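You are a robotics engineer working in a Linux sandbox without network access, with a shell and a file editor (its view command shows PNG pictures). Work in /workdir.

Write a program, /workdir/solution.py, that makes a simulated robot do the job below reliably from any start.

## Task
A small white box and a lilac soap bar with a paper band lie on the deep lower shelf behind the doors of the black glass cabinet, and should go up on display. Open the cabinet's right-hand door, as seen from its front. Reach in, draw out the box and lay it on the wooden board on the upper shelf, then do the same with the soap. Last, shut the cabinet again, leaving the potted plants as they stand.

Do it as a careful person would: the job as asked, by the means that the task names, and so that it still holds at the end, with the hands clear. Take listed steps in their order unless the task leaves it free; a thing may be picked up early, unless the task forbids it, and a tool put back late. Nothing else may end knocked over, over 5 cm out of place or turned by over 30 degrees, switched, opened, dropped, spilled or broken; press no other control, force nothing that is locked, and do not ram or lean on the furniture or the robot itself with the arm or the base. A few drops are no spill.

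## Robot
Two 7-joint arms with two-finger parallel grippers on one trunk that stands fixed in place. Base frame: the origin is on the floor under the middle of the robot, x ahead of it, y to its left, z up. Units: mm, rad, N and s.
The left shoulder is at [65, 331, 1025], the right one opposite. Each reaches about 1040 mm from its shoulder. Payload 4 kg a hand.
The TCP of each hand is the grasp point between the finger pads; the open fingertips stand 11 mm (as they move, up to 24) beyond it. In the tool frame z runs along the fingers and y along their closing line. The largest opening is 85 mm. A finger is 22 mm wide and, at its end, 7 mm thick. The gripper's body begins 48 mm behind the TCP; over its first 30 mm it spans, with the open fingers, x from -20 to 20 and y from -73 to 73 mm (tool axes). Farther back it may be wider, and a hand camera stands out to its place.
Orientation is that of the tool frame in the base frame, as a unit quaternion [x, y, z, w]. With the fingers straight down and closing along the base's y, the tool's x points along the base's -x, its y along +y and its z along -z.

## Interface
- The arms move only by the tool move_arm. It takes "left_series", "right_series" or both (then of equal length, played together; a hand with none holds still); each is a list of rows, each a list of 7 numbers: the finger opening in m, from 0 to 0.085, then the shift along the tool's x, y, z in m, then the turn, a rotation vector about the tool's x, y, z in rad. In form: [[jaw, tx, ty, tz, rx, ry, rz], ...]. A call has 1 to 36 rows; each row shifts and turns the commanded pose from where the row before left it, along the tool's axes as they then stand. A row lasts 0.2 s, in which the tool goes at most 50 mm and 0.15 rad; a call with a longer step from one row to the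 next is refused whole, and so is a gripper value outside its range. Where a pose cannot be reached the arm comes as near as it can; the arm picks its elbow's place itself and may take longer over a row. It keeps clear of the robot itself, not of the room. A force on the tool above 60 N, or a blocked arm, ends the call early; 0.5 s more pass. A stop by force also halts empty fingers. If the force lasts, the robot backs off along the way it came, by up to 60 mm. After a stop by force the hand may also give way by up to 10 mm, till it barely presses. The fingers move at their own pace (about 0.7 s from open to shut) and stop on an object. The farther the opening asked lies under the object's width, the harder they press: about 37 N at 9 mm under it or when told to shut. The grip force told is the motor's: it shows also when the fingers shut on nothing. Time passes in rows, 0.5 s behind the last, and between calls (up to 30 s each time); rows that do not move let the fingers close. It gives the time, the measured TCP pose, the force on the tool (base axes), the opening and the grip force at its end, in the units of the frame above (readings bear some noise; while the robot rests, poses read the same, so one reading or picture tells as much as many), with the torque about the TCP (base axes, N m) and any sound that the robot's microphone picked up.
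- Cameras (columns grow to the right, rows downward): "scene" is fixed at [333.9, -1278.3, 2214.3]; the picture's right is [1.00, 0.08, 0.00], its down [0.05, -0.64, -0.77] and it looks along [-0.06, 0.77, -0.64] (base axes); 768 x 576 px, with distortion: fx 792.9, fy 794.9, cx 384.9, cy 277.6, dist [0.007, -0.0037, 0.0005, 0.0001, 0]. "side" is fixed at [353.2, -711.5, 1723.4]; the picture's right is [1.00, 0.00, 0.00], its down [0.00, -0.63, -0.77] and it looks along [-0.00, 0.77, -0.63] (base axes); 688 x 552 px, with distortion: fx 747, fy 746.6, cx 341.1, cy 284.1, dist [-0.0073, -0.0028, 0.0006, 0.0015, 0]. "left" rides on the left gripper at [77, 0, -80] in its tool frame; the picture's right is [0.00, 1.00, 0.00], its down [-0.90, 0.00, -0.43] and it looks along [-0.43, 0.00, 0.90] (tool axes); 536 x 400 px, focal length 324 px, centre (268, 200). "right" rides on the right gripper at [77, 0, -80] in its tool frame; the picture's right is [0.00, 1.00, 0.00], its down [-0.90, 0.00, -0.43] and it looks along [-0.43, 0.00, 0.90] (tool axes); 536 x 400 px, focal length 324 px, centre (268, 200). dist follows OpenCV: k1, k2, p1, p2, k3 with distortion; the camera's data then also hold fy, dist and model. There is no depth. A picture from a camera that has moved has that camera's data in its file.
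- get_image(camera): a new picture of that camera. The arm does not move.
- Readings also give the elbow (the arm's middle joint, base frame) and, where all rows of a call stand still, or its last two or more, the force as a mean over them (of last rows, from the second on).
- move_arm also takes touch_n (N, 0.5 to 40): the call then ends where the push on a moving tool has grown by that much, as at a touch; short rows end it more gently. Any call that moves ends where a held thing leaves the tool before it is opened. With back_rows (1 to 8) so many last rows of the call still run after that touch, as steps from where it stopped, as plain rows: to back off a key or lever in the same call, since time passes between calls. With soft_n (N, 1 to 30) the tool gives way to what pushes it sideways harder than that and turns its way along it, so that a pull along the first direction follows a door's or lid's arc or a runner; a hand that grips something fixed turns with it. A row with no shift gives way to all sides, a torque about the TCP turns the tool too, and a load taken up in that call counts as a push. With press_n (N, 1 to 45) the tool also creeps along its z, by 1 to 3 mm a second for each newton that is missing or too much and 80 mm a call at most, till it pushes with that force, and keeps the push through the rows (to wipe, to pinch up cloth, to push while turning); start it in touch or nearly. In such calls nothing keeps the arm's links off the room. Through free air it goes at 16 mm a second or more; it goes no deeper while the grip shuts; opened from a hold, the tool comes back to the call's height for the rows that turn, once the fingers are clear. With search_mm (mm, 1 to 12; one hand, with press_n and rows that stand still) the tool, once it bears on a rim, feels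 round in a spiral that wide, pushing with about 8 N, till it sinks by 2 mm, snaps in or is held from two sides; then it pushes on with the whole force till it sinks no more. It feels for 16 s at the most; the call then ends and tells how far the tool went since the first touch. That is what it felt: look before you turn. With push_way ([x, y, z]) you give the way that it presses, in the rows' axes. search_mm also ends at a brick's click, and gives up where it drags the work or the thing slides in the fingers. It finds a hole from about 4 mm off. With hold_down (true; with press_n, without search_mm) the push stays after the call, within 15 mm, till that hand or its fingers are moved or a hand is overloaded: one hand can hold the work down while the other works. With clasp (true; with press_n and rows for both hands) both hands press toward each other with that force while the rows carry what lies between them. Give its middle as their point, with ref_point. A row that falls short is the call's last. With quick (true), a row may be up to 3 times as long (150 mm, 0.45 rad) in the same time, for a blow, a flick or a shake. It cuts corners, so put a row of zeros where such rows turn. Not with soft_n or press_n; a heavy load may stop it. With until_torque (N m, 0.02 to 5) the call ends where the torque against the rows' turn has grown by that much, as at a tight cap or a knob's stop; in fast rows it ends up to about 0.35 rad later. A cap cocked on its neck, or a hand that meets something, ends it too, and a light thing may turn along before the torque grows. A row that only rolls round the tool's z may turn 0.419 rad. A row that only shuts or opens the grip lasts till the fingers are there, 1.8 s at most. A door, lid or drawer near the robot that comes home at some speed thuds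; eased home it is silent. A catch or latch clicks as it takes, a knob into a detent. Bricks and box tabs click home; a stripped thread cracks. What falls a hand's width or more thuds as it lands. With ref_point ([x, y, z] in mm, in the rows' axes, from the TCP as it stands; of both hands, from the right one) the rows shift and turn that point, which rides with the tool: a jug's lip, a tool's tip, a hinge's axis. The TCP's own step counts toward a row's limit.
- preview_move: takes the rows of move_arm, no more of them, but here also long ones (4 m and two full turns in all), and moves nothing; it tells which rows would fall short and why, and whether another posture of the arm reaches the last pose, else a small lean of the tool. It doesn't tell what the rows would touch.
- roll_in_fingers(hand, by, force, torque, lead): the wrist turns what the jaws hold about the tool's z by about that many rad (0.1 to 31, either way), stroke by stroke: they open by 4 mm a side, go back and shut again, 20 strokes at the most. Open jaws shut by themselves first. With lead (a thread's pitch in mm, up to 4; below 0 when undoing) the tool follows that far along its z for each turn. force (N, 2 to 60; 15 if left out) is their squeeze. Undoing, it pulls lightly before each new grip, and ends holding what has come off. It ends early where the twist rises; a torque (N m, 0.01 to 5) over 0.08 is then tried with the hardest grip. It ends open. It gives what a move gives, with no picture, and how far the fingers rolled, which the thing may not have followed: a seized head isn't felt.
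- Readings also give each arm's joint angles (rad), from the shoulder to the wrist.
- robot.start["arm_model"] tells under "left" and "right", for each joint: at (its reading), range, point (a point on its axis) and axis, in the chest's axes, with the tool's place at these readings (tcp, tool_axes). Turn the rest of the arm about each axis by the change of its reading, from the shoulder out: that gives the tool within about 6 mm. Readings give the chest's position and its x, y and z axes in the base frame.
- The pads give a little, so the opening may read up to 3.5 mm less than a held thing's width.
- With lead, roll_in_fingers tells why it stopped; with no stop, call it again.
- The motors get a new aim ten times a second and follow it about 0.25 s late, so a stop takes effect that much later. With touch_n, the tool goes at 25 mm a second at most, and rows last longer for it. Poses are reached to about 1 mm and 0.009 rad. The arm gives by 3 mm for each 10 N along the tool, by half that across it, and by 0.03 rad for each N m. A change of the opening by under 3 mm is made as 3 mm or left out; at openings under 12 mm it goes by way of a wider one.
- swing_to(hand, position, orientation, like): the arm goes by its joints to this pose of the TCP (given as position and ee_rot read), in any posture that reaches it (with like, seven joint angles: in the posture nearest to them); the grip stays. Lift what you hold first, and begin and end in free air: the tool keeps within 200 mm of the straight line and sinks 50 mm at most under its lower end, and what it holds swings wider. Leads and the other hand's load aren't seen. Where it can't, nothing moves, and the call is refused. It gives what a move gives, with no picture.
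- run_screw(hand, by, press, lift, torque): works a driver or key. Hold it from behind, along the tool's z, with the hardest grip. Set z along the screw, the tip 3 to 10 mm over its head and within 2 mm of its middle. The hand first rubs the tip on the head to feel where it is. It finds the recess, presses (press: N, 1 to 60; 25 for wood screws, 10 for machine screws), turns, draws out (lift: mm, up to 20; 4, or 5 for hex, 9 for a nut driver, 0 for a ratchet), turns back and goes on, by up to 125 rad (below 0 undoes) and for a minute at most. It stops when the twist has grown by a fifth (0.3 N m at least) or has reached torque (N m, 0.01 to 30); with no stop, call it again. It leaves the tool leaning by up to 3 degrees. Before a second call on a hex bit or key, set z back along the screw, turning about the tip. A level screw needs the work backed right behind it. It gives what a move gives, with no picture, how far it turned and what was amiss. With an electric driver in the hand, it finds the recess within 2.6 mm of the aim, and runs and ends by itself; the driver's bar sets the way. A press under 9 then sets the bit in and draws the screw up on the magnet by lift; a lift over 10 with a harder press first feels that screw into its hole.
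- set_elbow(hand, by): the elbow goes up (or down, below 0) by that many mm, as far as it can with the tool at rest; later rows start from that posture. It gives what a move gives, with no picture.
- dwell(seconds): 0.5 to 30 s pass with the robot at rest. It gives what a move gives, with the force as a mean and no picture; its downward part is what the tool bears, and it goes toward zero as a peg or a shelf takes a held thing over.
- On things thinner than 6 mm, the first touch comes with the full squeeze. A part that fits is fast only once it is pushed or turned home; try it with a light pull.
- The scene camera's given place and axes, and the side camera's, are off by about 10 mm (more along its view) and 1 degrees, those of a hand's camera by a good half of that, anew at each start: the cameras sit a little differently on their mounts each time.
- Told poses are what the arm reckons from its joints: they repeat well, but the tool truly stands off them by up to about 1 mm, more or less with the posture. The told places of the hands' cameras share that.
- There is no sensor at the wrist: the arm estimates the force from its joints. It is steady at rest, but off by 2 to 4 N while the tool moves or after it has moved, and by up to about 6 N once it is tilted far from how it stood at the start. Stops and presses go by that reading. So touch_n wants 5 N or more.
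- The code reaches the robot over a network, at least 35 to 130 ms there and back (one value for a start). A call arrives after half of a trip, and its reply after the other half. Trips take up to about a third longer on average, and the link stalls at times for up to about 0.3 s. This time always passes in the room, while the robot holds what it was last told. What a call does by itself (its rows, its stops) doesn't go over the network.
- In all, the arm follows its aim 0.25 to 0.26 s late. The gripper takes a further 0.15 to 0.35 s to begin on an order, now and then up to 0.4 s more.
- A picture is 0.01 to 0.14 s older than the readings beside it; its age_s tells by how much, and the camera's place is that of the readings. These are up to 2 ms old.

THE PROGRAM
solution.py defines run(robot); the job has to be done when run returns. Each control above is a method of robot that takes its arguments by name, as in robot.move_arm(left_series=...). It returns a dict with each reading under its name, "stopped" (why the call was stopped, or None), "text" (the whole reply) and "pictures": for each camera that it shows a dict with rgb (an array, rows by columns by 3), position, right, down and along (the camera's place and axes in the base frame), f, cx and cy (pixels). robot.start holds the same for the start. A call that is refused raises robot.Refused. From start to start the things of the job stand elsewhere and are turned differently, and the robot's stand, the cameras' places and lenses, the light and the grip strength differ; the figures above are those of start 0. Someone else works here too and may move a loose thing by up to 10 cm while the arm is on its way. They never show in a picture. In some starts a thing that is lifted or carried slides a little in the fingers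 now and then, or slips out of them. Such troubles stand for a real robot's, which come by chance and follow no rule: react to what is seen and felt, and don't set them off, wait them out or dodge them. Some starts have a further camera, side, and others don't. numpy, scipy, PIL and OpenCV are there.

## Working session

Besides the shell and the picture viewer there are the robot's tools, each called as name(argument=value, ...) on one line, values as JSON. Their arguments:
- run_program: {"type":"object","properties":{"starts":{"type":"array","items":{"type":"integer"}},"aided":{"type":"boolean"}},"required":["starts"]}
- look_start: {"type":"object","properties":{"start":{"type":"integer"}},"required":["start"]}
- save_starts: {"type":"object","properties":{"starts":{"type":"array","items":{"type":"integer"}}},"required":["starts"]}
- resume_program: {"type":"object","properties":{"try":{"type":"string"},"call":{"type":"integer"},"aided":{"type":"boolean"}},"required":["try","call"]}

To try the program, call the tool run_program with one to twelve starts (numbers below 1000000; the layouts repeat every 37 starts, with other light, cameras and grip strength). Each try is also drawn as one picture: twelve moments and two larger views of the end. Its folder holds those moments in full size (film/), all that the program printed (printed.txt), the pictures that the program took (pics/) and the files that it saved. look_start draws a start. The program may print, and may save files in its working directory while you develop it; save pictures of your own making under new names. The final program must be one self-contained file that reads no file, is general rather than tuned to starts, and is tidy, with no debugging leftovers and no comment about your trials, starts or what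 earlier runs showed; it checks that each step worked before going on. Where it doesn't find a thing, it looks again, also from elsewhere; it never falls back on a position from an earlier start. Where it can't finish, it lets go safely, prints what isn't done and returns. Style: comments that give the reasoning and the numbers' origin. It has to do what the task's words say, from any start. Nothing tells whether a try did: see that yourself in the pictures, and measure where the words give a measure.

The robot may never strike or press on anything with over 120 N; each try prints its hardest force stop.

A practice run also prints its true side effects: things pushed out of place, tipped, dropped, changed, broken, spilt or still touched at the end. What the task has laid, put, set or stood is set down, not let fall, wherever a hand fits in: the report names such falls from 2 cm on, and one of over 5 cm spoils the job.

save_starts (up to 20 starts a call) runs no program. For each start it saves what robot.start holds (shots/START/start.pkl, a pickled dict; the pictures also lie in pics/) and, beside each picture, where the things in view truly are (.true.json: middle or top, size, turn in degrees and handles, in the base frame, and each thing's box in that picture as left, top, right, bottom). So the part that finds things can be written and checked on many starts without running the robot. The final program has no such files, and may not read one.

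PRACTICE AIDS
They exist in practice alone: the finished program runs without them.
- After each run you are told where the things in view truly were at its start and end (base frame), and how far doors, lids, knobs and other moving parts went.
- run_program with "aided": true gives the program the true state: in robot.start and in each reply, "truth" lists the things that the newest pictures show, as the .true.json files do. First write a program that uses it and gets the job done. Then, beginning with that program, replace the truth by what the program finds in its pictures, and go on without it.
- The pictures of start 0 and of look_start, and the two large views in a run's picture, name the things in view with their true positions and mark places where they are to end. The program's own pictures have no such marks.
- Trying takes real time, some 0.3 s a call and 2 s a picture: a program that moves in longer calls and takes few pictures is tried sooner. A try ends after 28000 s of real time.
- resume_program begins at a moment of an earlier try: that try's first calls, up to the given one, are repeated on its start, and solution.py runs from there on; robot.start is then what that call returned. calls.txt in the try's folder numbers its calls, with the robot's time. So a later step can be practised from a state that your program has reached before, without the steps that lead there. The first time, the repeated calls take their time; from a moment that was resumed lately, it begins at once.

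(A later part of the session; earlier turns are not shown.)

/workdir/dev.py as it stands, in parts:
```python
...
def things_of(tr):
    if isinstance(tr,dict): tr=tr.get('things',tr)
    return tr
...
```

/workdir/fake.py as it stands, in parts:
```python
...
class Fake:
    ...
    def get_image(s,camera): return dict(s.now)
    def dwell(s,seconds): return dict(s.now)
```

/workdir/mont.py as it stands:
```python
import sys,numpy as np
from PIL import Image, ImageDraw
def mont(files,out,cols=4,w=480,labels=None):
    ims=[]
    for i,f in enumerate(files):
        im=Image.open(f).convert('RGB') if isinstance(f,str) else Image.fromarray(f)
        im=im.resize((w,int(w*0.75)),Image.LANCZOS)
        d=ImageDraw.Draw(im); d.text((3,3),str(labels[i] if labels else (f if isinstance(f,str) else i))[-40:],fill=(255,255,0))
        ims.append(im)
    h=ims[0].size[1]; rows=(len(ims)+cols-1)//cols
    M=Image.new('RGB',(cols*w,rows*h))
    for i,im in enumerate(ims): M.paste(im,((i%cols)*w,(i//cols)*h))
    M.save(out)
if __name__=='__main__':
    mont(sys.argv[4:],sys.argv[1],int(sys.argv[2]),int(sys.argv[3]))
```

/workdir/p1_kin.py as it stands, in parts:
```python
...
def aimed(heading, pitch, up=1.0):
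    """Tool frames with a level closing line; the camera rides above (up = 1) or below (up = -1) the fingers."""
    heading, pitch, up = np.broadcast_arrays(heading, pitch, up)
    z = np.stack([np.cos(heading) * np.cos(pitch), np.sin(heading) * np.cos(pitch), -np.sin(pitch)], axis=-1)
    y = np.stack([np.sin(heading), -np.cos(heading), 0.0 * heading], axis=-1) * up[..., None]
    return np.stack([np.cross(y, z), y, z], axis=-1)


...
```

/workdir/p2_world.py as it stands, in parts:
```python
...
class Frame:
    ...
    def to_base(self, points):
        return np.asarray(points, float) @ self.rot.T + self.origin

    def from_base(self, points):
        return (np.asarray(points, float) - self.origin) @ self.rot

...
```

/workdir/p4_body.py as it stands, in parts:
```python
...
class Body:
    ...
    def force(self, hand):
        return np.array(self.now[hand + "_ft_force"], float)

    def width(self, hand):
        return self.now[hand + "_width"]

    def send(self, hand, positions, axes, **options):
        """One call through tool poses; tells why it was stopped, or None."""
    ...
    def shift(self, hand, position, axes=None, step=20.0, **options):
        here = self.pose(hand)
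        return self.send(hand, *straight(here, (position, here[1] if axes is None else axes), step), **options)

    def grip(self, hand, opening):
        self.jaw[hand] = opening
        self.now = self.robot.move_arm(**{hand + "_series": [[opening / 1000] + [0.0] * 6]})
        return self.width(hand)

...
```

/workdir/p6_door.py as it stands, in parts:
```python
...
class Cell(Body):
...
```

resume_program(try="010_start5", call=22, aided=true)

```text
start 5: the program ran to its end; ended at 82 s after 36 calls; force stops 0; side effects: none; picture: runs/013_start5/film.png
truly, at the start (base frame, mm): glass plant cabinet near door middle [529.0, -48.0, 1047.0], turned to 0.0 degrees (shut 0.0, open 105.0); tape refill box middle [784.0, 19.0, 756.0], turned -50.0 degrees; serving board middle [739.0, -56.0, 1056.0], turned -146.0 degrees; lavender soap middle [785.0, -100.0, 756.0], turned 73.0 degrees; glass plant cabinet far door middle [529.0, 288.0, 1047.0], turned to 0.0 degrees (shut 0.0, open 105.0); tiny pilea middle [657.0, 256.0, 1100.0], turned -45.0 degrees; tiny fern middle [683.0, 376.0, 1107.0], turned 160.0 degrees
truly, at the end (base frame, mm): glass plant cabinet near door middle [356.0, -192.0, 1047.0], turned to 83.6 degrees (shut 0.0, open 105.0); tape refill box middle [766.0, -27.0, 756.0], turned -26.0 degrees; serving board middle [739.0, -56.0, 1056.0], turned -146.0 degrees; lavender soap middle [784.0, -101.0, 756.0], turned 72.0 degrees; tiny pothos middle [675.0, 129.0, 795.0], turned 51.0 degrees; tiny fern middle [768.0, 254.0, 799.0], turned -49.0 degrees; tiny fern middle [752.0, 130.0, 1105.0], turned -43.0 degrees; tiny pilea middle [657.0, 256.0, 1100.0], turned -45.0 degrees; tiny succulent middle [697.0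, 377.0, 778.0], turned 7.0 degrees; glass plant cabinet far door middle [529.0, 288.0, 1047.0], turned to 0.0 degrees (shut 0.0, open 105.0)
truly, parts that move: glass plant cabinet near door turns from 0 (shut) to 105 (open) degrees: 0 at the start, 0 to 83.6 on the way, 83.6 at the end; glass plant cabinet far door turns from 0 (shut) to 105 (open) degrees: 0 at the start, 0 to 0 on the way, 0 at the end
170.7 859.2] [(' box', [261.0, 235.0, 756.0], -50.0, 0), ('soap', [262.0, 116.0, 756.0], 73.0, 0)]
goto 56 8.84228515625
  path left share 1.0 rounds 1 cost 407 t 59.2
   rows 9 miss 24 [ 0.01  0.    0.02  0.   -0.06 -0.01  0.05]
5
above F [-0.4  2.  -0.7] w 0.0 32.1 tcp [230.6 252.3 807.1] [(' box', [305.0, 204.0, 756.0], -49.0, 0), ('soap', [262.0, 116.0, 756.0], 73.0, 0)]
goto 42 35.24066162109375
  path left share 1.0 rounds 28 cost 1220 t 61.9
   rows 3 miss 5 [ 0.    0.    0.   -0.   -0.01  0.01  0.01]
   elbow -38 miss [-0.01 -0.01 -0.04 -0.    0.12  0.01 -0.09]
   rows 6 miss 10 [-0.   -0.01 -0.01  0.    0.02 -0.01 -0.01]
0
above F [-0.6  2.8  0.5] w 0.0 31.7 tcp [274.5 220.7 806.8] [(' box', [305.0, 204.0, 756.0], -49.0, 0), ('soap', [262.0, 116.0, 756.0], 73.0, 0)]
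z F [0.  0.8 2.6] w 0.0 31.1 tcp [274.8 221.5 796.5] [(' box', [305.0, 204.0, 756.0], -49.0, 0), ('soap', [262.0, 116.0, 756.0], 73.0, 0)]
z 0 F [-0.5  1.6  2.4] w 0.0 31.5 tcp [274.4 221.1 794.8] [(' box', [305.0, 204.0, 756.0], -49.0, 0), ('soap', [262.0, 116.0, 756.0], 73.0, 0)]
z 1 F [-0.2  1.1  1.1] w 0.0 32.0 tcp [274.6 221.  793.8] [(' box', [305.0, 204.0, 756.0], -49.0, 0), ('soap', [262.0, 116.0, 756.0], 73.0, 0)]
z 2 F [-0.8  2.1  0.7] w 0.0 31.5 tcp [274.5 221.  792.7] [(' box', [305.0, 204.0, 756.0], -49.0, 0), ('soap', [262.0, 116.0, 756.0], 73.0, 0)]
z 3 F [-2.6  1.6 -0.1] w 0.0 31.7 tcp [274.2 221.2 791.8] [(' box', [305.0, 204.0, 756.0], -49.0, 0), ('soap', [262.0, 116.0, 756.0], 73.0, 0)]
z 4 F [-2.1  1.5  0.4] w 0.0 31.1 tcp [274.5 221.  790.9] [(' box', [305.0, 204.0, 756.0], -49.0, 0), ('soap', [262.0, 116.0, 756.0], 73.0, 0)]
z 5 F [-2.4  1.8  1.7] w 0.0 30.9 tcp [274.4 221.  790.8] [(' box', [305.0, 204.0, 755.0], -49.0, 0), ('soap', [262.0, 116.0, 756.0], 73.0, 0)]
drag F [0.7 1.8 4.1] w 0.0 29.6 tcp [256.4 215.1 790.7] [(' box', [288.0, 198.0, 755.0], -49.0, 0), ('soap', [262.0, 116.0, 756.0], 73.0, 0)]
drag F [0.  1.6 2.4] w 0.0 30.6 tcp [237.  208.5 790.7] [(' box', [271.0, 193.0, 755.0], -44.0, 0), ('soap', [262.0, 115.0, 756.0], 72.0, 0)]
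drag F [1.  4.  4.8] w 0.0 29.6 tcp [218.9 201.2 790.7] [(' box', [258.0, 191.0, 755.0], -35.0, 0), ('soap', [261.0, 115.0, 756.0], 72.0, 0)]
drag F [0.9 2.5 2.9] w 0.0 30.2 tcp [199.7 194.3 790.8] [(' box', [243.0, 189.0, 755.0], -26.0, 0), ('soap', [261.0, 115.0, 756.0], 72.0, 0)]
up F [-1.5  1.6 -0.2] w 0.0 31.5 tcp [199.  194.3 820. ] [(' box', [243.0, 189.0, 756.0], -26.0, 0), ('soap', [261.0, 115.0, 756.0], 72.0, 0)]
```

```bash
cd /workdir && tail -3 runs/013_start5/calls.txt; cat > solution.py <<'E'
import sys,pickle,time;sys.path.insert(0,'/workdir')
from p6_door import *
from dev import true_cab,things_of
def run(robot):
    c=Cell(robot);c.cabinet=cab=Frame(523,-216,0);c.door=np.radians(83.6);c.jaw['right']=0;c.jaw['left']=0;h='left';arm=c.arms[h];P=np.radians(35)
    def pose(p,az,pitch=P): return cab.to_base(p),cab.rot@aimed(np.radians(az),pitch)
    def state(tag,pic=False):
        T=things_of(robot.get_image(camera=h if pic else 'scene')['truth'])
        print(tag,'F',c.force(h),c.now[h+'_ft_torque'],'w',c.width(h),c.now[h+'_grasp_force'],'tcp',cab.from_base(c.pose(h)[0]).round(1),[(t['name'][-4:],cab.from_base(t['centre']).round().tolist(),t['yaw'],t['tilt']) for t in T if 'box' in t['name'] or 'soap' in t['name']])
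        return {t['name'].split()[-1]:(cab.from_base(t['centre']),np.radians(t['yaw'])) for t in T if 'yaw' in t}
    def tip(k,az,dz): return pose(np.r_[k[:2],790.9+dz]-13.3*aimed(np.radians(az),0.)[:,2],az)
    def twist(name,opening,depth,a0,a1,move):
        S=state('before');k=S[name][0];c.grip(h,opening)
        c.shift(h,*tip(k,a0,20));c.shift(h,*tip(k,a0,4));state('over')
        c.shift(h,*tip(k,a0,-depth),step=2);state('down')
        P=[tip(k+np.array(move)*s,a0+(a1-a0)*s,-depth) for s in np.linspace(0,1,11)[1:]]
        R=c.pose(h)[1];p=np.array([x[0] for x in P]);p[:,2]=c.pose(h)[0][2]
        print(c.send(h,p,np.array([x[1] for x in P])));state('twisted %s open %d depth %.1f by %d'%(name,opening,depth,a1-a0),True)
        c.shift(h,*tip(k+move,a1,22))
    try:
        twist('box',0,1.5,0,25,[0,15,0])
        twist('box',20,1.5,25,0,[0,0,0])
        twist('box',20,3,0,25,[0,0,0])
        twist('soap',28,1.5,0,-35,[0,0,0])
        twist('soap',28,3,0,-35,[0,0,0])
    finally:
        pickle.dump(c.log,open('log.pkl','wb'))
E
```

```text
56 81.2 s get_image
57 82.2 s move_arm
58 82.3 s get_image
```

resume_program(try="013_start5", call=58, aided=true)

```text
start 5: the program ran to its end; ended at 128 s after 50 calls; force stops 0; side effects: none; picture: runs/014_start5/film.png
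truly, at the start (base frame, mm): glass plant cabinet near door middle [529.0, -48.0, 1047.0], turned to 0.0 degrees (shut 0.0, open 105.0); tape refill box middle [784.0, 19.0, 756.0], turned -50.0 degrees; serving board middle [739.0, -56.0, 1056.0], turned -146.0 degrees; lavender soap middle [785.0, -100.0, 756.0], turned 73.0 degrees; glass plant cabinet far door middle [529.0, 288.0, 1047.0], turned to 0.0 degrees (shut 0.0, open 105.0); tiny pilea middle [657.0, 256.0, 1100.0], turned -45.0 degrees; tiny fern middle [683.0, 376.0, 1107.0], turned 160.0 degrees
truly, at the end (base frame, mm): glass plant cabinet near door middle [356.0, -192.0, 1047.0], turned to 83.6 degrees (shut 0.0, open 105.0); tape refill box middle [762.0, -15.0, 756.0], turned -18.0 degrees; serving board middle [739.0, -56.0, 1056.0], turned -146.0 degrees; lavender soap middle [783.0, -100.0, 756.0], turned 67.0 degrees; tiny pothos middle [675.0, 129.0, 795.0], turned 51.0 degrees; tiny fern middle [768.0, 254.0, 799.0], turned -49.0 degrees; tiny fern middle [752.0, 130.0, 1105.0], turned -43.0 degrees
truly, parts that move: glass plant cabinet near door turns from 0 (shut) to 105 (open) degrees: 0 at the start, 0 to 83.6 on the way, 83.6 at the end; glass plant cabinet far door turns from 0 (shut) to 105 (open) degrees: 0 at the start, 0 to 0 on the way, 0 at the end
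, ('soap', [261.0, 115.0, 756.0], 72.0, 0)]
down F [0.2 0.8 3.6] [-0.16, 0.35, 0.13] w 20.0 0.3 tcp [231.  195.1 790.9] [(' box', [243.0, 201.0, 755.0], -18.0, 0), ('soap', [261.0, 115.0, 756.0], 72.0, 0)]
None
twisted box open 20 depth 1.5 by -25 F [-1.1  3.4  2.9] [-0.34, 0.0, -0.2] w 20.0 0.2 tcp [229.3 201.9 790.8] [(' box', [244.0, 202.0, 755.0], -21.0, 0), ('soap', [261.0, 115.0, 756.0], 72.0, 0)]
before F [-0.5  2.4  0.4] [-0.27, 0.27, -0.09] w 20.0 0.0 tcp [229.3 201.8 811.4] [(' box', [244.0, 202.0, 756.0], -21.0, 0), ('soap', [261.0, 115.0, 756.0], 72.0, 0)]
over F [-1.7  0.8  0.1] [-0.26, 0.01, 0.02] w 20.0 0.0 tcp [231.1 201.8 795.2] [(' box', [244.0, 202.0, 756.0], -21.0, 0), ('soap', [261.0, 115.0, 756.0], 72.0, 0)]
down F [-0.2  1.6  6.3] [-0.2, 0.26, 0.03] w 20.0 0.1 tcp [231.4 202.  790.7] [(' box', [244.0, 202.0, 755.0], -21.0, 0), ('soap', [261.0, 115.0, 756.0], 72.0, 0)]
None
twisted box open 20 depth 3.0 by 25 F [0.2 2.6 5.2] [-0.46, 0.15, 0.17] w 20.0 0.3 tcp [231.9 196.  791. ] [(' box', [240.0, 201.0, 755.0], -18.0, 0), ('soap', [261.0, 115.0, 756.0], 72.0, 0)]
before F [-2.4  2.1  0.8] [-0.37, 0.08, -0.06] w 20.0 0.0 tcp [230.9 196.8 808.9] [(' box', [239.0, 201.0, 756.0], -18.0, 0), ('soap', [261.0, 115.0, 756.0], 72.0, 0)]
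over F [0.1 2.9 0.2] [-0.42, 0.33, -0.15] w 28.1 0.0 tcp [248.3 115.4 795. ] [(' box', [239.0, 201.0, 756.0], -18.0, 0), ('soap', [261.0, 115.0, 756.0], 72.0, 0)]
down F [-1.8  3.1  3.1] [-0.42, 0.13, -0.12] w 28.1 0.1 tcp [246.9 115.8 790.6] [(' box', [239.0, 201.0, 756.0], -18.0, 0), ('soap', [261.0, 115.0, 756.0], 72.0, 0)]
None
twisted soap open 28 depth 1.5 by -35 F [0.1 3.5 1.5] [-0.38, -0.08, -0.05] w 28.1 0.6 tcp [249.5 121.7 791. ] [(' box', [239.0, 201.0, 756.0], -18.0, 0), ('soap', [263.0, 115.0, 756.0], 69.0, 0)]
before F [-1.9  1.6 -1.2] [-0.29, -0.14, 0.17] w 28.1 0.0 tcp [249.5 121.6 805.2] [(' box', [239.0, 201.0, 756.0], -18.0, 0), ('soap', [263.0, 115.0, 756.0], 69.0, 0)]
over F [ 0.1  2.4 -0.1] [-0.47, 0.11, -0.04] w 28.1 0.1 tcp [250.1 116.8 794.5] [(' box', [239.0, 201.0, 756.0], -18.0, 0), ('soap', [263.0, 115.0, 756.0], 69.0, 0)]
down F [0.2 4.  2.8] [-0.3, -0.04, -0.16] w 28.1 0.1 tcp [251.1 114.8 790.7] [(' box', [239.0, 201.0, 756.0], -18.0, 0), ('soap', [263.0, 115.0, 756.0], 69.0, 0)]
None
twisted soap open 28 depth 3.0 by -35 F [1.2 3.3 2.6] [-0.57, -0.03, -0.31] w 28.1 0.0 tcp [251.9 121.3 790.8] [(' box', [239.0, 201.0, 756.0], -18.0, 0), ('soap', [262.0, 115.0, 756.0], 67.0, 0)]
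```

```bash
cd /workdir && d=$(ls -d runs/* | tail -1); echo $d; cat $d/printed.txt | cut -c1-250
```

```text
runs/014_start5
before F [-1.6  1.7 -0.1] [-0.14, 0.12, -0.06] w 0.0 31.6 tcp [199.1 194.5 819.8] [(' box', [243.0, 189.0, 756.0], -26.0, 0), ('soap', [261.0, 115.0, 756.0], 72.0, 0)]
over F [1.5 2.2 0.2] [-0.26, 0.3, 0.01] w 0.0 31.7 tcp [230.3 189.5 795.2] [(' box', [243.0, 189.0, 756.0], -26.0, 0), ('soap', [261.0, 115.0, 756.0], 72.0, 0)]
down F [-0.6  1.5  3. ] [-0.21, 0.18, 0.14] w 0.0 30.1 tcp [229.7 189.3 790.9] [(' box', [243.0, 189.0, 755.0], -26.0, 0), ('soap', [261.0, 115.0, 756.0], 72.0, 0)]
None
twisted box open 0 depth 1.5 by 25 F [0.2 1.3 5.6] [-0.41, 0.37, 0.1] w 0.0 29.8 tcp [230.9 197.3 790.9] [(' box', [243.0, 200.0, 755.0], -18.0, 0), ('soap', [261.0, 115.0, 756.0], 72.0, 0)]
before F [-1.1  2.3 -0.3] [-0.43, -0.03, -0.02] w 0.0 31.4 tcp [230.8 199.3 811.2] [(' box', [243.0, 201.0, 756.0], -18.0, 0), ('soap', [261.0, 115.0, 756.0], 72.0, 0)]
over F [0.2 1.6 0. ] [-0.2, 0.13, -0.04] w 20.0 0.1 tcp [230.8 194.8 795.1] [(' box', [243.0, 201.0, 756.0], -18.0, 0), ('soap', [261.0, 115.0, 756.0], 72.0, 0)]
down F [0.2 0.8 3.6] [-0.16, 0.35, 0.13] w 20.0 0.3 tcp [231.  195.1 790.9] [(' box', [243.0, 201.0, 755.0], -18.0, 0), ('soap', [261.0, 115.0, 756.0], 72.0, 0)]
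None
twisted box open 20 depth 1.5 by -25 F [-1.1  3.4  2.9] [-0.34, 0.0, -0.2] w 20.0 0.2 tcp [229.3 201.9 790.8] [(' box', [244.0, 202.0, 755.0], -21.0, 0), ('soap', [261.0, 115.0, 756.0], 72.0, 0)]
before F [-0.5  2.4  0.4] [-0.27, 0.27, -0.09] w 20.0 0.0 tcp [229.3 201.8 811.4] [(' box', [244.0, 202.0, 756.0], -21.0, 0), ('soap', [261.0, 115.0, 756.0], 72.0, 0)]
over F [-1.7  0.8  0.1] [-0.26, 0.01, 0.02] w 20.0 0.0 tcp [231.1 201.8 795.2] [(' box', [244.0, 202.0, 756.0], -21.0, 0), ('soap', [261.0, 115.0, 756.0], 72.0, 0)]
down F [-0.2  1.6  6.3] [-0.2, 0.26, 0.03] w 20.0 0.1 tcp [231.4 202.  790.7] [(' box', [244.0, 202.0, 755.0], -21.0, 0), ('soap', [261.0, 115.0, 756.0], 72.0, 0)]
None
twisted box open 20 depth 3.0 by 25 F [0.2 2.6 5.2] [-0.46, 0.15, 0.17] w 20.0 0.3 tcp [231.9 196.  791. ] [(' box', [240.0, 201.0, 755.0], -18.0, 0), ('soap', [261.0, 115.0, 756.0], 72.0, 0)]
before F [-2.4  2.1  0.8] [-0.37, 0.08, -0.06] w 20.0 0.0 tcp [230.9 196.8 808.9] [(' box', [239.0, 201.0, 756.0], -18.0, 0), ('soap', [261.0, 115.0, 756.0], 72.0, 0)]
over F [0.1 2.9 0.2] [-0.42, 0.33, -0.15] w 28.1 0.0 tcp [248.3 115.4 795. ] [(' box', [239.0, 201.0, 756.0], -18.0, 0), ('soap', [261.0, 115.0, 756.0], 72.0, 0)]
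down F [-1.8  3.1  3.1] [-0.42, 0.13, -0.12] w 28.1 0.1 tcp [246.9 115.8 790.6] [(' box', [239.0, 201.0, 756.0], -18.0, 0), ('soap', [261.0, 115.0, 756.0], 72.0, 0)]
None
twisted soap open 28 depth 1.5 by -35 F [0.1 3.5 1.5] [-0.38, -0.08, -0.05] w 28.1 0.6 tcp [249.5 121.7 791. ] [(' box', [239.0, 201.0, 756.0], -18.0, 0), ('soap', [263.0, 115.0, 756.0], 69.0, 0)]
before F [-1.9  1.6 -1.2] [-0.29, -0.14, 0.17] w 28.1 0.0 tcp [249.5 121.6 805.2] [(' box', [239.0, 201.0, 756.0], -18.0, 0), ('soap', [263.0, 115.0, 756.0], 69.0, 0)]
over F [ 0.1  2.4 -0.1] [-0.47, 0.11, -0.04] w 28.1 0.1 tcp [250.1 116.8 794.5] [(' box', [239.0, 201.0, 756.0], -18.0, 0), ('soap', [263.0, 115.0, 756.0], 69.0, 0)]
down F [0.2 4.  2.8] [-0.3, -0.04, -0.16] w 28.1 0.1 tcp [251.1 114.8 790.7] [(' box', [239.0, 201.0, 756.0], -18.0, 0), ('soap', [263.0, 115.0, 756.0], 69.0, 0)]
None
twisted soap open 28 depth 3.0 by -35 F [1.2 3.3 2.6] [-0.57, -0.03, -0.31] w 28.1 0.0 tcp [251.9 121.3 790.8] [(' box', [239.0, 201.0, 756.0], -18.0, 0), ('soap', [262.0, 115.0, 756.0], 67.0, 0)]
```

```bash
cd /workdir && tail -1 runs/014_start5/calls.txt; python3 - <<'E'
s=open('solution.py').read()
i=s.index("    try:\n");j=s.index("    finally")
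s=s[:i]+'''    def at(k,az,dz=0,back=0):
        p,R=pose(np.r_[k[:2],768+dz]-12*aimed(np.radians(az),0.)[:,2],az);return p-R[:,2]*back,R
    def skew(name,az,stages,off=0):
        S=state('before');k=S[name][0]+off;c.shift(h,c.pose(h)[0]+[0,0,10]);c.grip(h,80)
        c.shift(h,*at(k,az,0,60));state('pre',True);print(c.shift(h,*at(k,az),step=6,touch_n=8));state('in',True)
        for w in stages: c.grip(h,w);state('w %d'%w,w==stages[-1])
        c.shift(h,c.pose(h)[0]+[0,0,25]);state('lifted',True);c.now=robot.dwell(seconds=3);state('dwell')
        c.shift(h,*at(k,az,25,0));print(c.shift(h,*at(k,az,-3),step=3,touch_n=5));state('down');c.grip(h,80);state('released');c.shift(h,*at(k,az,0,60))
    try:
        skew('box',15,(60,50,44,41,38))
        skew('soap',-15,(78,73),np.array([0,0,0])) if 0 else None
        S=state('x');skew('box',np.degrees(S['box'][1])-17,(38,))
        S=state('x');skew('box',10,(38,33,0))
'''+s[j:]
open('solution.py','w').write(s)
E
```

```text
108 128.1 s move_arm
```

resume_program(try="014_start5", call=108, aided=true)

```text
start 5: the program ran to its end; ended at 200 s after 71 calls; force stops 0; side effects: refill box broken; picture: runs/015_start5/film.png
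truly, at the start (base frame, mm): glass plant cabinet near door middle [529.0, -48.0, 1047.0], turned to 0.0 degrees (shut 0.0, open 105.0); tape refill box middle [784.0, 19.0, 756.0], turned -50.0 degrees; serving board middle [739.0, -56.0, 1056.0], turned -146.0 degrees; lavender soap middle [785.0, -100.0, 756.0], turned 73.0 degrees; glass plant cabinet far door middle [529.0, 288.0, 1047.0], turned to 0.0 degrees (shut 0.0, open 105.0); tiny pilea middle [657.0, 256.0, 1100.0], turned -45.0 degrees; tiny fern middle [683.0, 376.0, 1107.0], turned 160.0 degrees
truly, at the end (base frame, mm): glass plant cabinet near door middle [356.0, -192.0, 1047.0], turned to 83.6 degrees (shut 0.0, open 105.0); tape refill box middle [809.0, -30.0, 756.0], turned -2.0 degrees; serving board middle [739.0, -56.0, 1056.0], turned -146.0 degrees; lavender soap middle [792.0, -108.0, 756.0], turned 70.0 degrees; tiny pothos middle [675.0, 129.0, 795.0], turned 51.0 degrees; tiny fern middle [768.0, 254.0, 799.0], turned -49.0 degrees; tiny fern middle [752.0, 130.0, 1105.0], turned -43.0 degrees; tiny pilea middle [657.0, 256.0, 1100.0], turned -45.0 degrees; tiny succulent middle [697.0, 377.0, 778.0], turned 7.0 degrees
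truly, parts that move: glass plant cabinet near door turns from 0 (shut) to 105 (open) degrees: 0 at the start, 0 to 83.6 on the way, 83.6 at the end; glass plant cabinet far door turns from 0 (shut) to 105 (open) degrees: 0 at the start, 0 to 0 on the way, 0 at the end
as far along as the tool got
down F [-0.7  2.7 -1. ] [-0.36, -0.11, -0.15] w 37.7 0.1 tcp [193.5 158.8 816.6] [(' box', [265.0, 187.0, 756.0], -18.0, 0), ('soap', [260.0, 116.0, 756.0], 67.0, 0)]
released F [ 0.2  3.3 -0.8] [-0.34, 0.11, -0.2] w 79.9 0.1 tcp [193.2 160.4 814.7] [(' box', [265.0, 187.0, 756.0], -18.0, 0), ('soap', [260.0, 116.0, 756.0], 67.0, 0)]
x F [0.6 1.4 0.1] [-0.25, 0.16, -0.03] w 79.9 0.0 tcp [186.2 144.3 821.5] [(' box', [265.0, 187.0, 756.0], -18.0, 0), ('soap', [260.0, 116.0, 756.0], 67.0, 0)]
before F [0.6 1.4 0.1] [-0.25, 0.16, -0.03] w 79.9 0.0 tcp [186.2 144.3 821.5] [(' box', [265.0, 187.0, 756.0], -18.0, 0), ('soap', [260.0, 116.0, 756.0], 67.0, 0)]
pre F [-0.2  2.9 -0.4] [-0.65, 0.18, 0.02] w 79.9 0.1 tcp [206.8 178.  804.2] [(' box', [265.0, 187.0, 756.0], -18.0, 0), ('soap', [260.0, 116.0, 756.0], 67.0, 0)]
stopped in row 8 (left hand): the force on the tool changed by as much as was asked; the commanded pose now lies on the row's line, as far along as the tool got
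in F [ 0.   1.1 -0.6] [-0.31, 0.13, 0.15] w 80.3 0.0 tcp [238.  182.3 783.6] [(' box', [265.0, 187.0, 756.0], -18.0, 0), ('soap', [270.0, 116.0, 756.0], 69.0, 0)]
w 38 F [-1.2  3.1  3.4] [-0.6, -0.02, -0.3] w 41.4 10.2 tcp [238.7 181.3 786.3] [(' box', [271.0, 182.0, 756.0], -3.0, 0), ('soap', [270.0, 115.0, 756.0], 69.0, 0)]
w 33 F [-0.2  2.9  2.1] [-0.59, 0.03, -0.14] w 39.6 22.3 tcp [238.7 181.4 786.4] [(' box', [271.0, 182.0, 756.0], -3.0, 0), ('soap', [270.0, 115.0, 756.0], 69.0, 0)]
w 0 F [-0.6  2.5  1.8] [-0.57, 0.0, -0.09] w 38.1 32.4 tcp [238.6 181.3 786.4] [(' box', [271.0, 182.0, 756.0], -3.0, 0), ('soap', [270.0, 115.0, 756.0], 69.0, 0)]
lifted F [ 0.7  3.6 -0.2] [-0.44, 0.23, -0.25] w 38.1 32.5 tcp [238.  181.7 809.1] [(' box', [270.0, 183.0, 778.0], -3.0, 0), ('soap', [270.0, 115.0, 756.0], 69.0, 0)]
dwell F [-0.3  2.9 -0.8] [-0.38, 0.09, -0.18] w 38.1 32.7 tcp [238.  181.7 808.8] [(' box', [270.0, 183.0, 778.0], -2.0, 0), ('soap', [270.0, 115.0, 756.0], 69.0, 0)]
stopped in row 5 (left hand): the force on the tool changed by as much as was asked; the commanded pose now lies on the row's line, as far along as the tool got
down F [-2.  2.  3.] [-0.42, 0.23, -0.3] w 37.7 32.3 tcp [253.7 184.4 786.3] [(' box', [286.0, 186.0, 756.0], -2.0, 0), ('soap', [270.0, 115.0, 756.0], 69.0, 0)]
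released F [ 0.3  2.2 -0.2] [-0.23, 0.19, -0.05] w 80.7 0.0 tcp [253.8 184.7 786.2] [(' box', [286.0, 186.0, 756.0], -2.0, 0), ('soap', [269.0, 108.0, 756.0], 70.0, 0)]
```

```bash
cd /workdir && d=$(ls -d runs/* | tail -1); echo $d; cat $d/printed.txt | cut -c1-200; python3 mont.py tmp/m.png 4 400 $d/pics/*left.png
```

```text
runs/015_start5
before F [ 0.2  3.1 -1.8] [-0.5, 0.11, -0.17] w 28.1 0.0 tcp [247.2 124.  798.9] [(' box', [239.0, 201.0, 756.0], -18.0, 0), ('soap', [260.0, 116.0, 756.0], 67.0, 0)]
pre F [-0.6  1.   2.4] [-0.26, 0.45, 0.04] w 80.7 0.0 tcp [181.2 185.7 801.7] [(' box', [239.0, 201.0, 756.0], -18.0, 0), ('soap', [260.0, 116.0, 756.0], 67.0, 0)]
stopped in row 9 (left hand): the force on the tool changed by as much as was asked; the commanded pose now lies on the row's line, as far along as the tool got
in F [-0.2  2.6  3.1] [-0.57, 0.33, -0.1] w 80.7 0.0 tcp [216.5 192.8 784. ] [(' box', [250.0, 202.0, 756.0], -19.0, 0), ('soap', [260.0, 116.0, 756.0], 67.0, 0)]
w 60 F [-1.2  3.   6.9] [-0.13, 0.16, -0.11] w 59.9 2.0 tcp [216.7 193.5 786.7] [(' box', [259.0, 195.0, 755.0], -19.0, 0), ('soap', [260.0, 116.0, 756.0], 67.0, 0)]
w 50 F [-1.9  3.7  7.8] [-0.2, 0.01, -0.12] w 50.3 1.3 tcp [217.2 193.9 787.7] [(' box', [262.0, 191.0, 755.0], -19.0, 0), ('soap', [260.0, 116.0, 756.0], 67.0, 0)]
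w 44 F [-1.1  4.1  9.7] [-0.27, 0.28, -0.03] w 44.8 1.7 tcp [217.1 194.2 788.3] [(' box', [263.0, 189.0, 755.0], -19.0, 0), ('soap', [260.0, 116.0, 756.0], 67.0, 0)]
w 41 F [-1.3  2.9 10.2] [-0.21, 0.32, 0.0] w 42.2 2.8 tcp [217.1 194.2 788.6] [(' box', [264.0, 187.0, 755.0], -19.0, 0), ('soap', [260.0, 116.0, 756.0], 67.0, 0)]
w 38 F [-2.6  1.9  8.9] [-0.1, 0.08, 0.02] w 38.5 3.1 tcp [216.5 192.9 789.3] [(' box', [265.0, 187.0, 755.0], -18.0, 0), ('soap', [260.0, 116.0, 756.0], 67.0, 0)]
lifted F [-1.7  3.6  0.9] [-0.68, 0.18, -0.13] w 37.7 0.1 tcp [216.9 193.3 807.4] [(' box', [264.0, 188.0, 756.0], -19.0, 0), ('soap', [260.0, 116.0, 756.0], 67.0, 0)]
dwell F [-1.5  3.7  0.7] [-0.69, 0.19, -0.11] w 37.7 0.1 tcp [216.9 193.4 807.4] [(' box', [264.0, 188.0, 756.0], -19.0, 0), ('soap', [260.0, 116.0, 756.0], 67.0, 0)]
stopped in row 5 (left hand): the force on the tool changed by as much as was asked; the commanded pose now lies on the row's line, as far along as the tool got
down F [-1.5  0.8  0.7] [-0.17, 0.16, 0.21] w 37.7 0.0 tcp [227.6 197.4 790.1] [(' box', [265.0, 187.0, 755.0], -18.0, 0), ('soap', [260.0, 116.0, 756.0], 67.0, 0)]
released F [-0.5  1.   0.8] [-0.2, 0.13, 0.08] w 79.9 0.1 tcp [227.3 197.6 789.7] [(' box', [265.0, 187.0, 756.0], -18.0, 0), ('soap', [260.0, 116.0, 756.0], 67.0, 0)]
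x F [-1.4  2.3  0.8] [-0.35, 0.05, 0.01] w 79.9 0.0 tcp [180.2 185.6 802.7] [(' box', [265.0, 187.0, 756.0], -18.0, 0), ('soap', [260.0, 116.0, 756.0], 67.0, 0)]
before F [-1.4  2.3  0.8] [-0.35, 0.05, 0.01] w 79.9 0.0 tcp [180.2 185.6 802.7] [(' box', [265.0, 187.0, 756.0], -18.0, 0), ('soap', [260.0, 116.0, 756.0], 67.0, 0)]
pre F [-0.8  1.3  0.1] [-0.2, 0.19, 0.05] w 79.9 0.1 tcp [190.2 181.9 803. ] [(' box', [265.0, 187.0, 756.0], -18.0, 0), ('soap', [260.0, 116.0, 756.0], 67.0, 0)]
stopped in row 3 (left hand): the force on the tool changed by as much as was asked; the commanded pose now lies on the row's line, as far along as the tool got
in F [-1.4  1.   0.6] [-0.1, -0.1, -0.01] w 79.9 0.0 tcp [189.7 171.6 796.9] [(' box', [265.0, 187.0, 756.0], -18.0, 0), ('soap', [260.0, 116.0, 756.0], 67.0, 0)]
w 38 F [-1.4  3.4 -0.9] [-0.29, -0.12, -0.1] w 37.7 0.0 tcp [191.2 171.8 796.9] [(' box', [265.0, 187.0, 756.0], -18.0, 0), ('soap', [260.0, 116.0, 756.0], 67.0, 0)]
lifted F [-1.6  3.8 -2. ] [-0.58, -0.15, -0.18] w 37.7 0.1 tcp [189.8 171.  820.8] [(' box', [265.0, 187.0, 756.0], -18.0, 0), ('soap', [260.0, 116.0, 756.0], 67.0, 0)]
dwell F [-1.6  3.7 -1.8] [-0.56, -0.13, -0.17] w 37.7 0.1 tcp [189.7 170.7 821. ] [(' box', [265.0, 187.0, 756.0], -18.0, 0), ('soap', [260.0, 116.0, 756.0], 67.0, 0)]
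stopped in row 6 (left hand): the force on the tool changed by as much as was asked; the commanded pose now lies on the row's line, as far along as the tool got
down F [-0.7  2.7 -1. ] [-0.36, -0.11, -0.15] w 37.7 0.1 tcp [193.5 158.8 816.6] [(' box', [265.0, 187.0, 756.0], -18.0, 0), ('soap', [260.0, 116.0, 756.0], 67.0, 0)]
released F [ 0.2  3.3 -0.8] [-0.34, 0.11, -0.2] w 79.9 0.1 tcp [193.2 160.4 814.7] [(' box', [265.0, 187.0, 756.0], -18.0, 0), ('soap', [260.0, 116.0, 756.0], 67.0, 0)]
x F [0.6 1.4 0.1] [-0.25, 0.16, -0.03] w 79.9 0.0 tcp [186.2 144.3 821.5] [(' box', [265.0, 187.0, 756.0], -18.0, 0), ('soap', [260.0, 116.0, 756.0], 67.0, 0)]
before F [0.6 1.4 0.1] [-0.25, 0.16, -0.03] w 79.9 0.0 tcp [186.2 144.3 821.5] [(' box', [265.0, 187.0, 756.0], -18.0, 0), ('soap', [260.0, 116.0, 756.0], 67.0, 0)]
pre F [-0.2  2.9 -0.4] [-0.65, 0.18, 0.02] w 79.9 0.1 tcp [206.8 178.  804.2] [(' box', [265.0, 187.0, 756.0], -18.0, 0), ('soap', [260.0, 116.0, 756.0], 67.0, 0)]
stopped in row 8 (left hand): the force on the tool changed by as much as was asked; the commanded pose now lies on the row's line, as far along as the tool got
in F [ 0.   1.1 -0.6] [-0.31, 0.13, 0.15] w 80.3 0.0 tcp [238.  182.3 783.6] [(' box', [265.0, 187.0, 756.0], -18.0, 0), ('soap', [270.0, 116.0, 756.0], 69.0, 0)]
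w 38 F [-1.2  3.1  3.4] [-0.6, -0.02, -0.3] w 41.4 10.2 tcp [238.7 181.3 786.3] [(' box', [271.0, 182.0, 756.0], -3.0, 0), ('soap', [270.0, 115.0, 756.0], 69.0, 0)]
w 33 F [-0.2  2.9  2.1] [-0.59, 0.03, -0.14] w 39.6 22.3 tcp [238.7 181.4 786.4] [(' box', [271.0, 182.0, 756.0], -3.0, 0), ('soap', [270.0, 115.0, 756.0], 69.0, 0)]
w 0 F [-0.6  2.5  1.8] [-0.57, 0.0, -0.09] w 38.1 32.4 tcp [238.6 181.3 786.4] [(' box', [271.0, 182.0, 756.0], -3.0, 0), ('soap', [270.0, 115.0, 756.0], 69.0, 0)]
lifted F [ 0.7  3.6 -0.2] [-0.44, 0.23, -0.25] w 38.1 32.5 tcp [238.  181.7 809.1] [(' box', [270.0, 183.0, 778.0], -3.0, 0), ('soap', [270.0, 115.0, 756.0], 69.0, 0)]
dwell F [-0.3  2.9 -0.8] [-0.38, 0.09, -0.18] w 38.1 32.7 tcp [238.  181.7 808.8] [(' box', [270.0, 183.0, 778.0], -2.0, 0), ('soap', [270.0, 115.0, 756.0], 69.0, 0)]
stopped in row 5 (left hand): the force on the tool changed by as much as was asked; the commanded pose now lies on the row's line, as far along as the tool got
down F [-2.  2.  3.] [-0.42, 0.23, -0.3] w 37.7 32.3 tcp [253.7 184.4 786.3] [(' box', [286.0, 186.0, 756.0], -2.0, 0), ('soap', [270.0, 115.0, 756.0], 69.0, 0)]
released F [ 0.3  2.2 -0.2] [-0.23, 0.19, -0.05] w 80.7 0.0 tcp [253.8 184.7 786.2] [(' box', [286.0, 186.0, 756.0], -2.0, 0), ('soap', [269.0, 108.0, 756.0], 70.0, 0)]
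```

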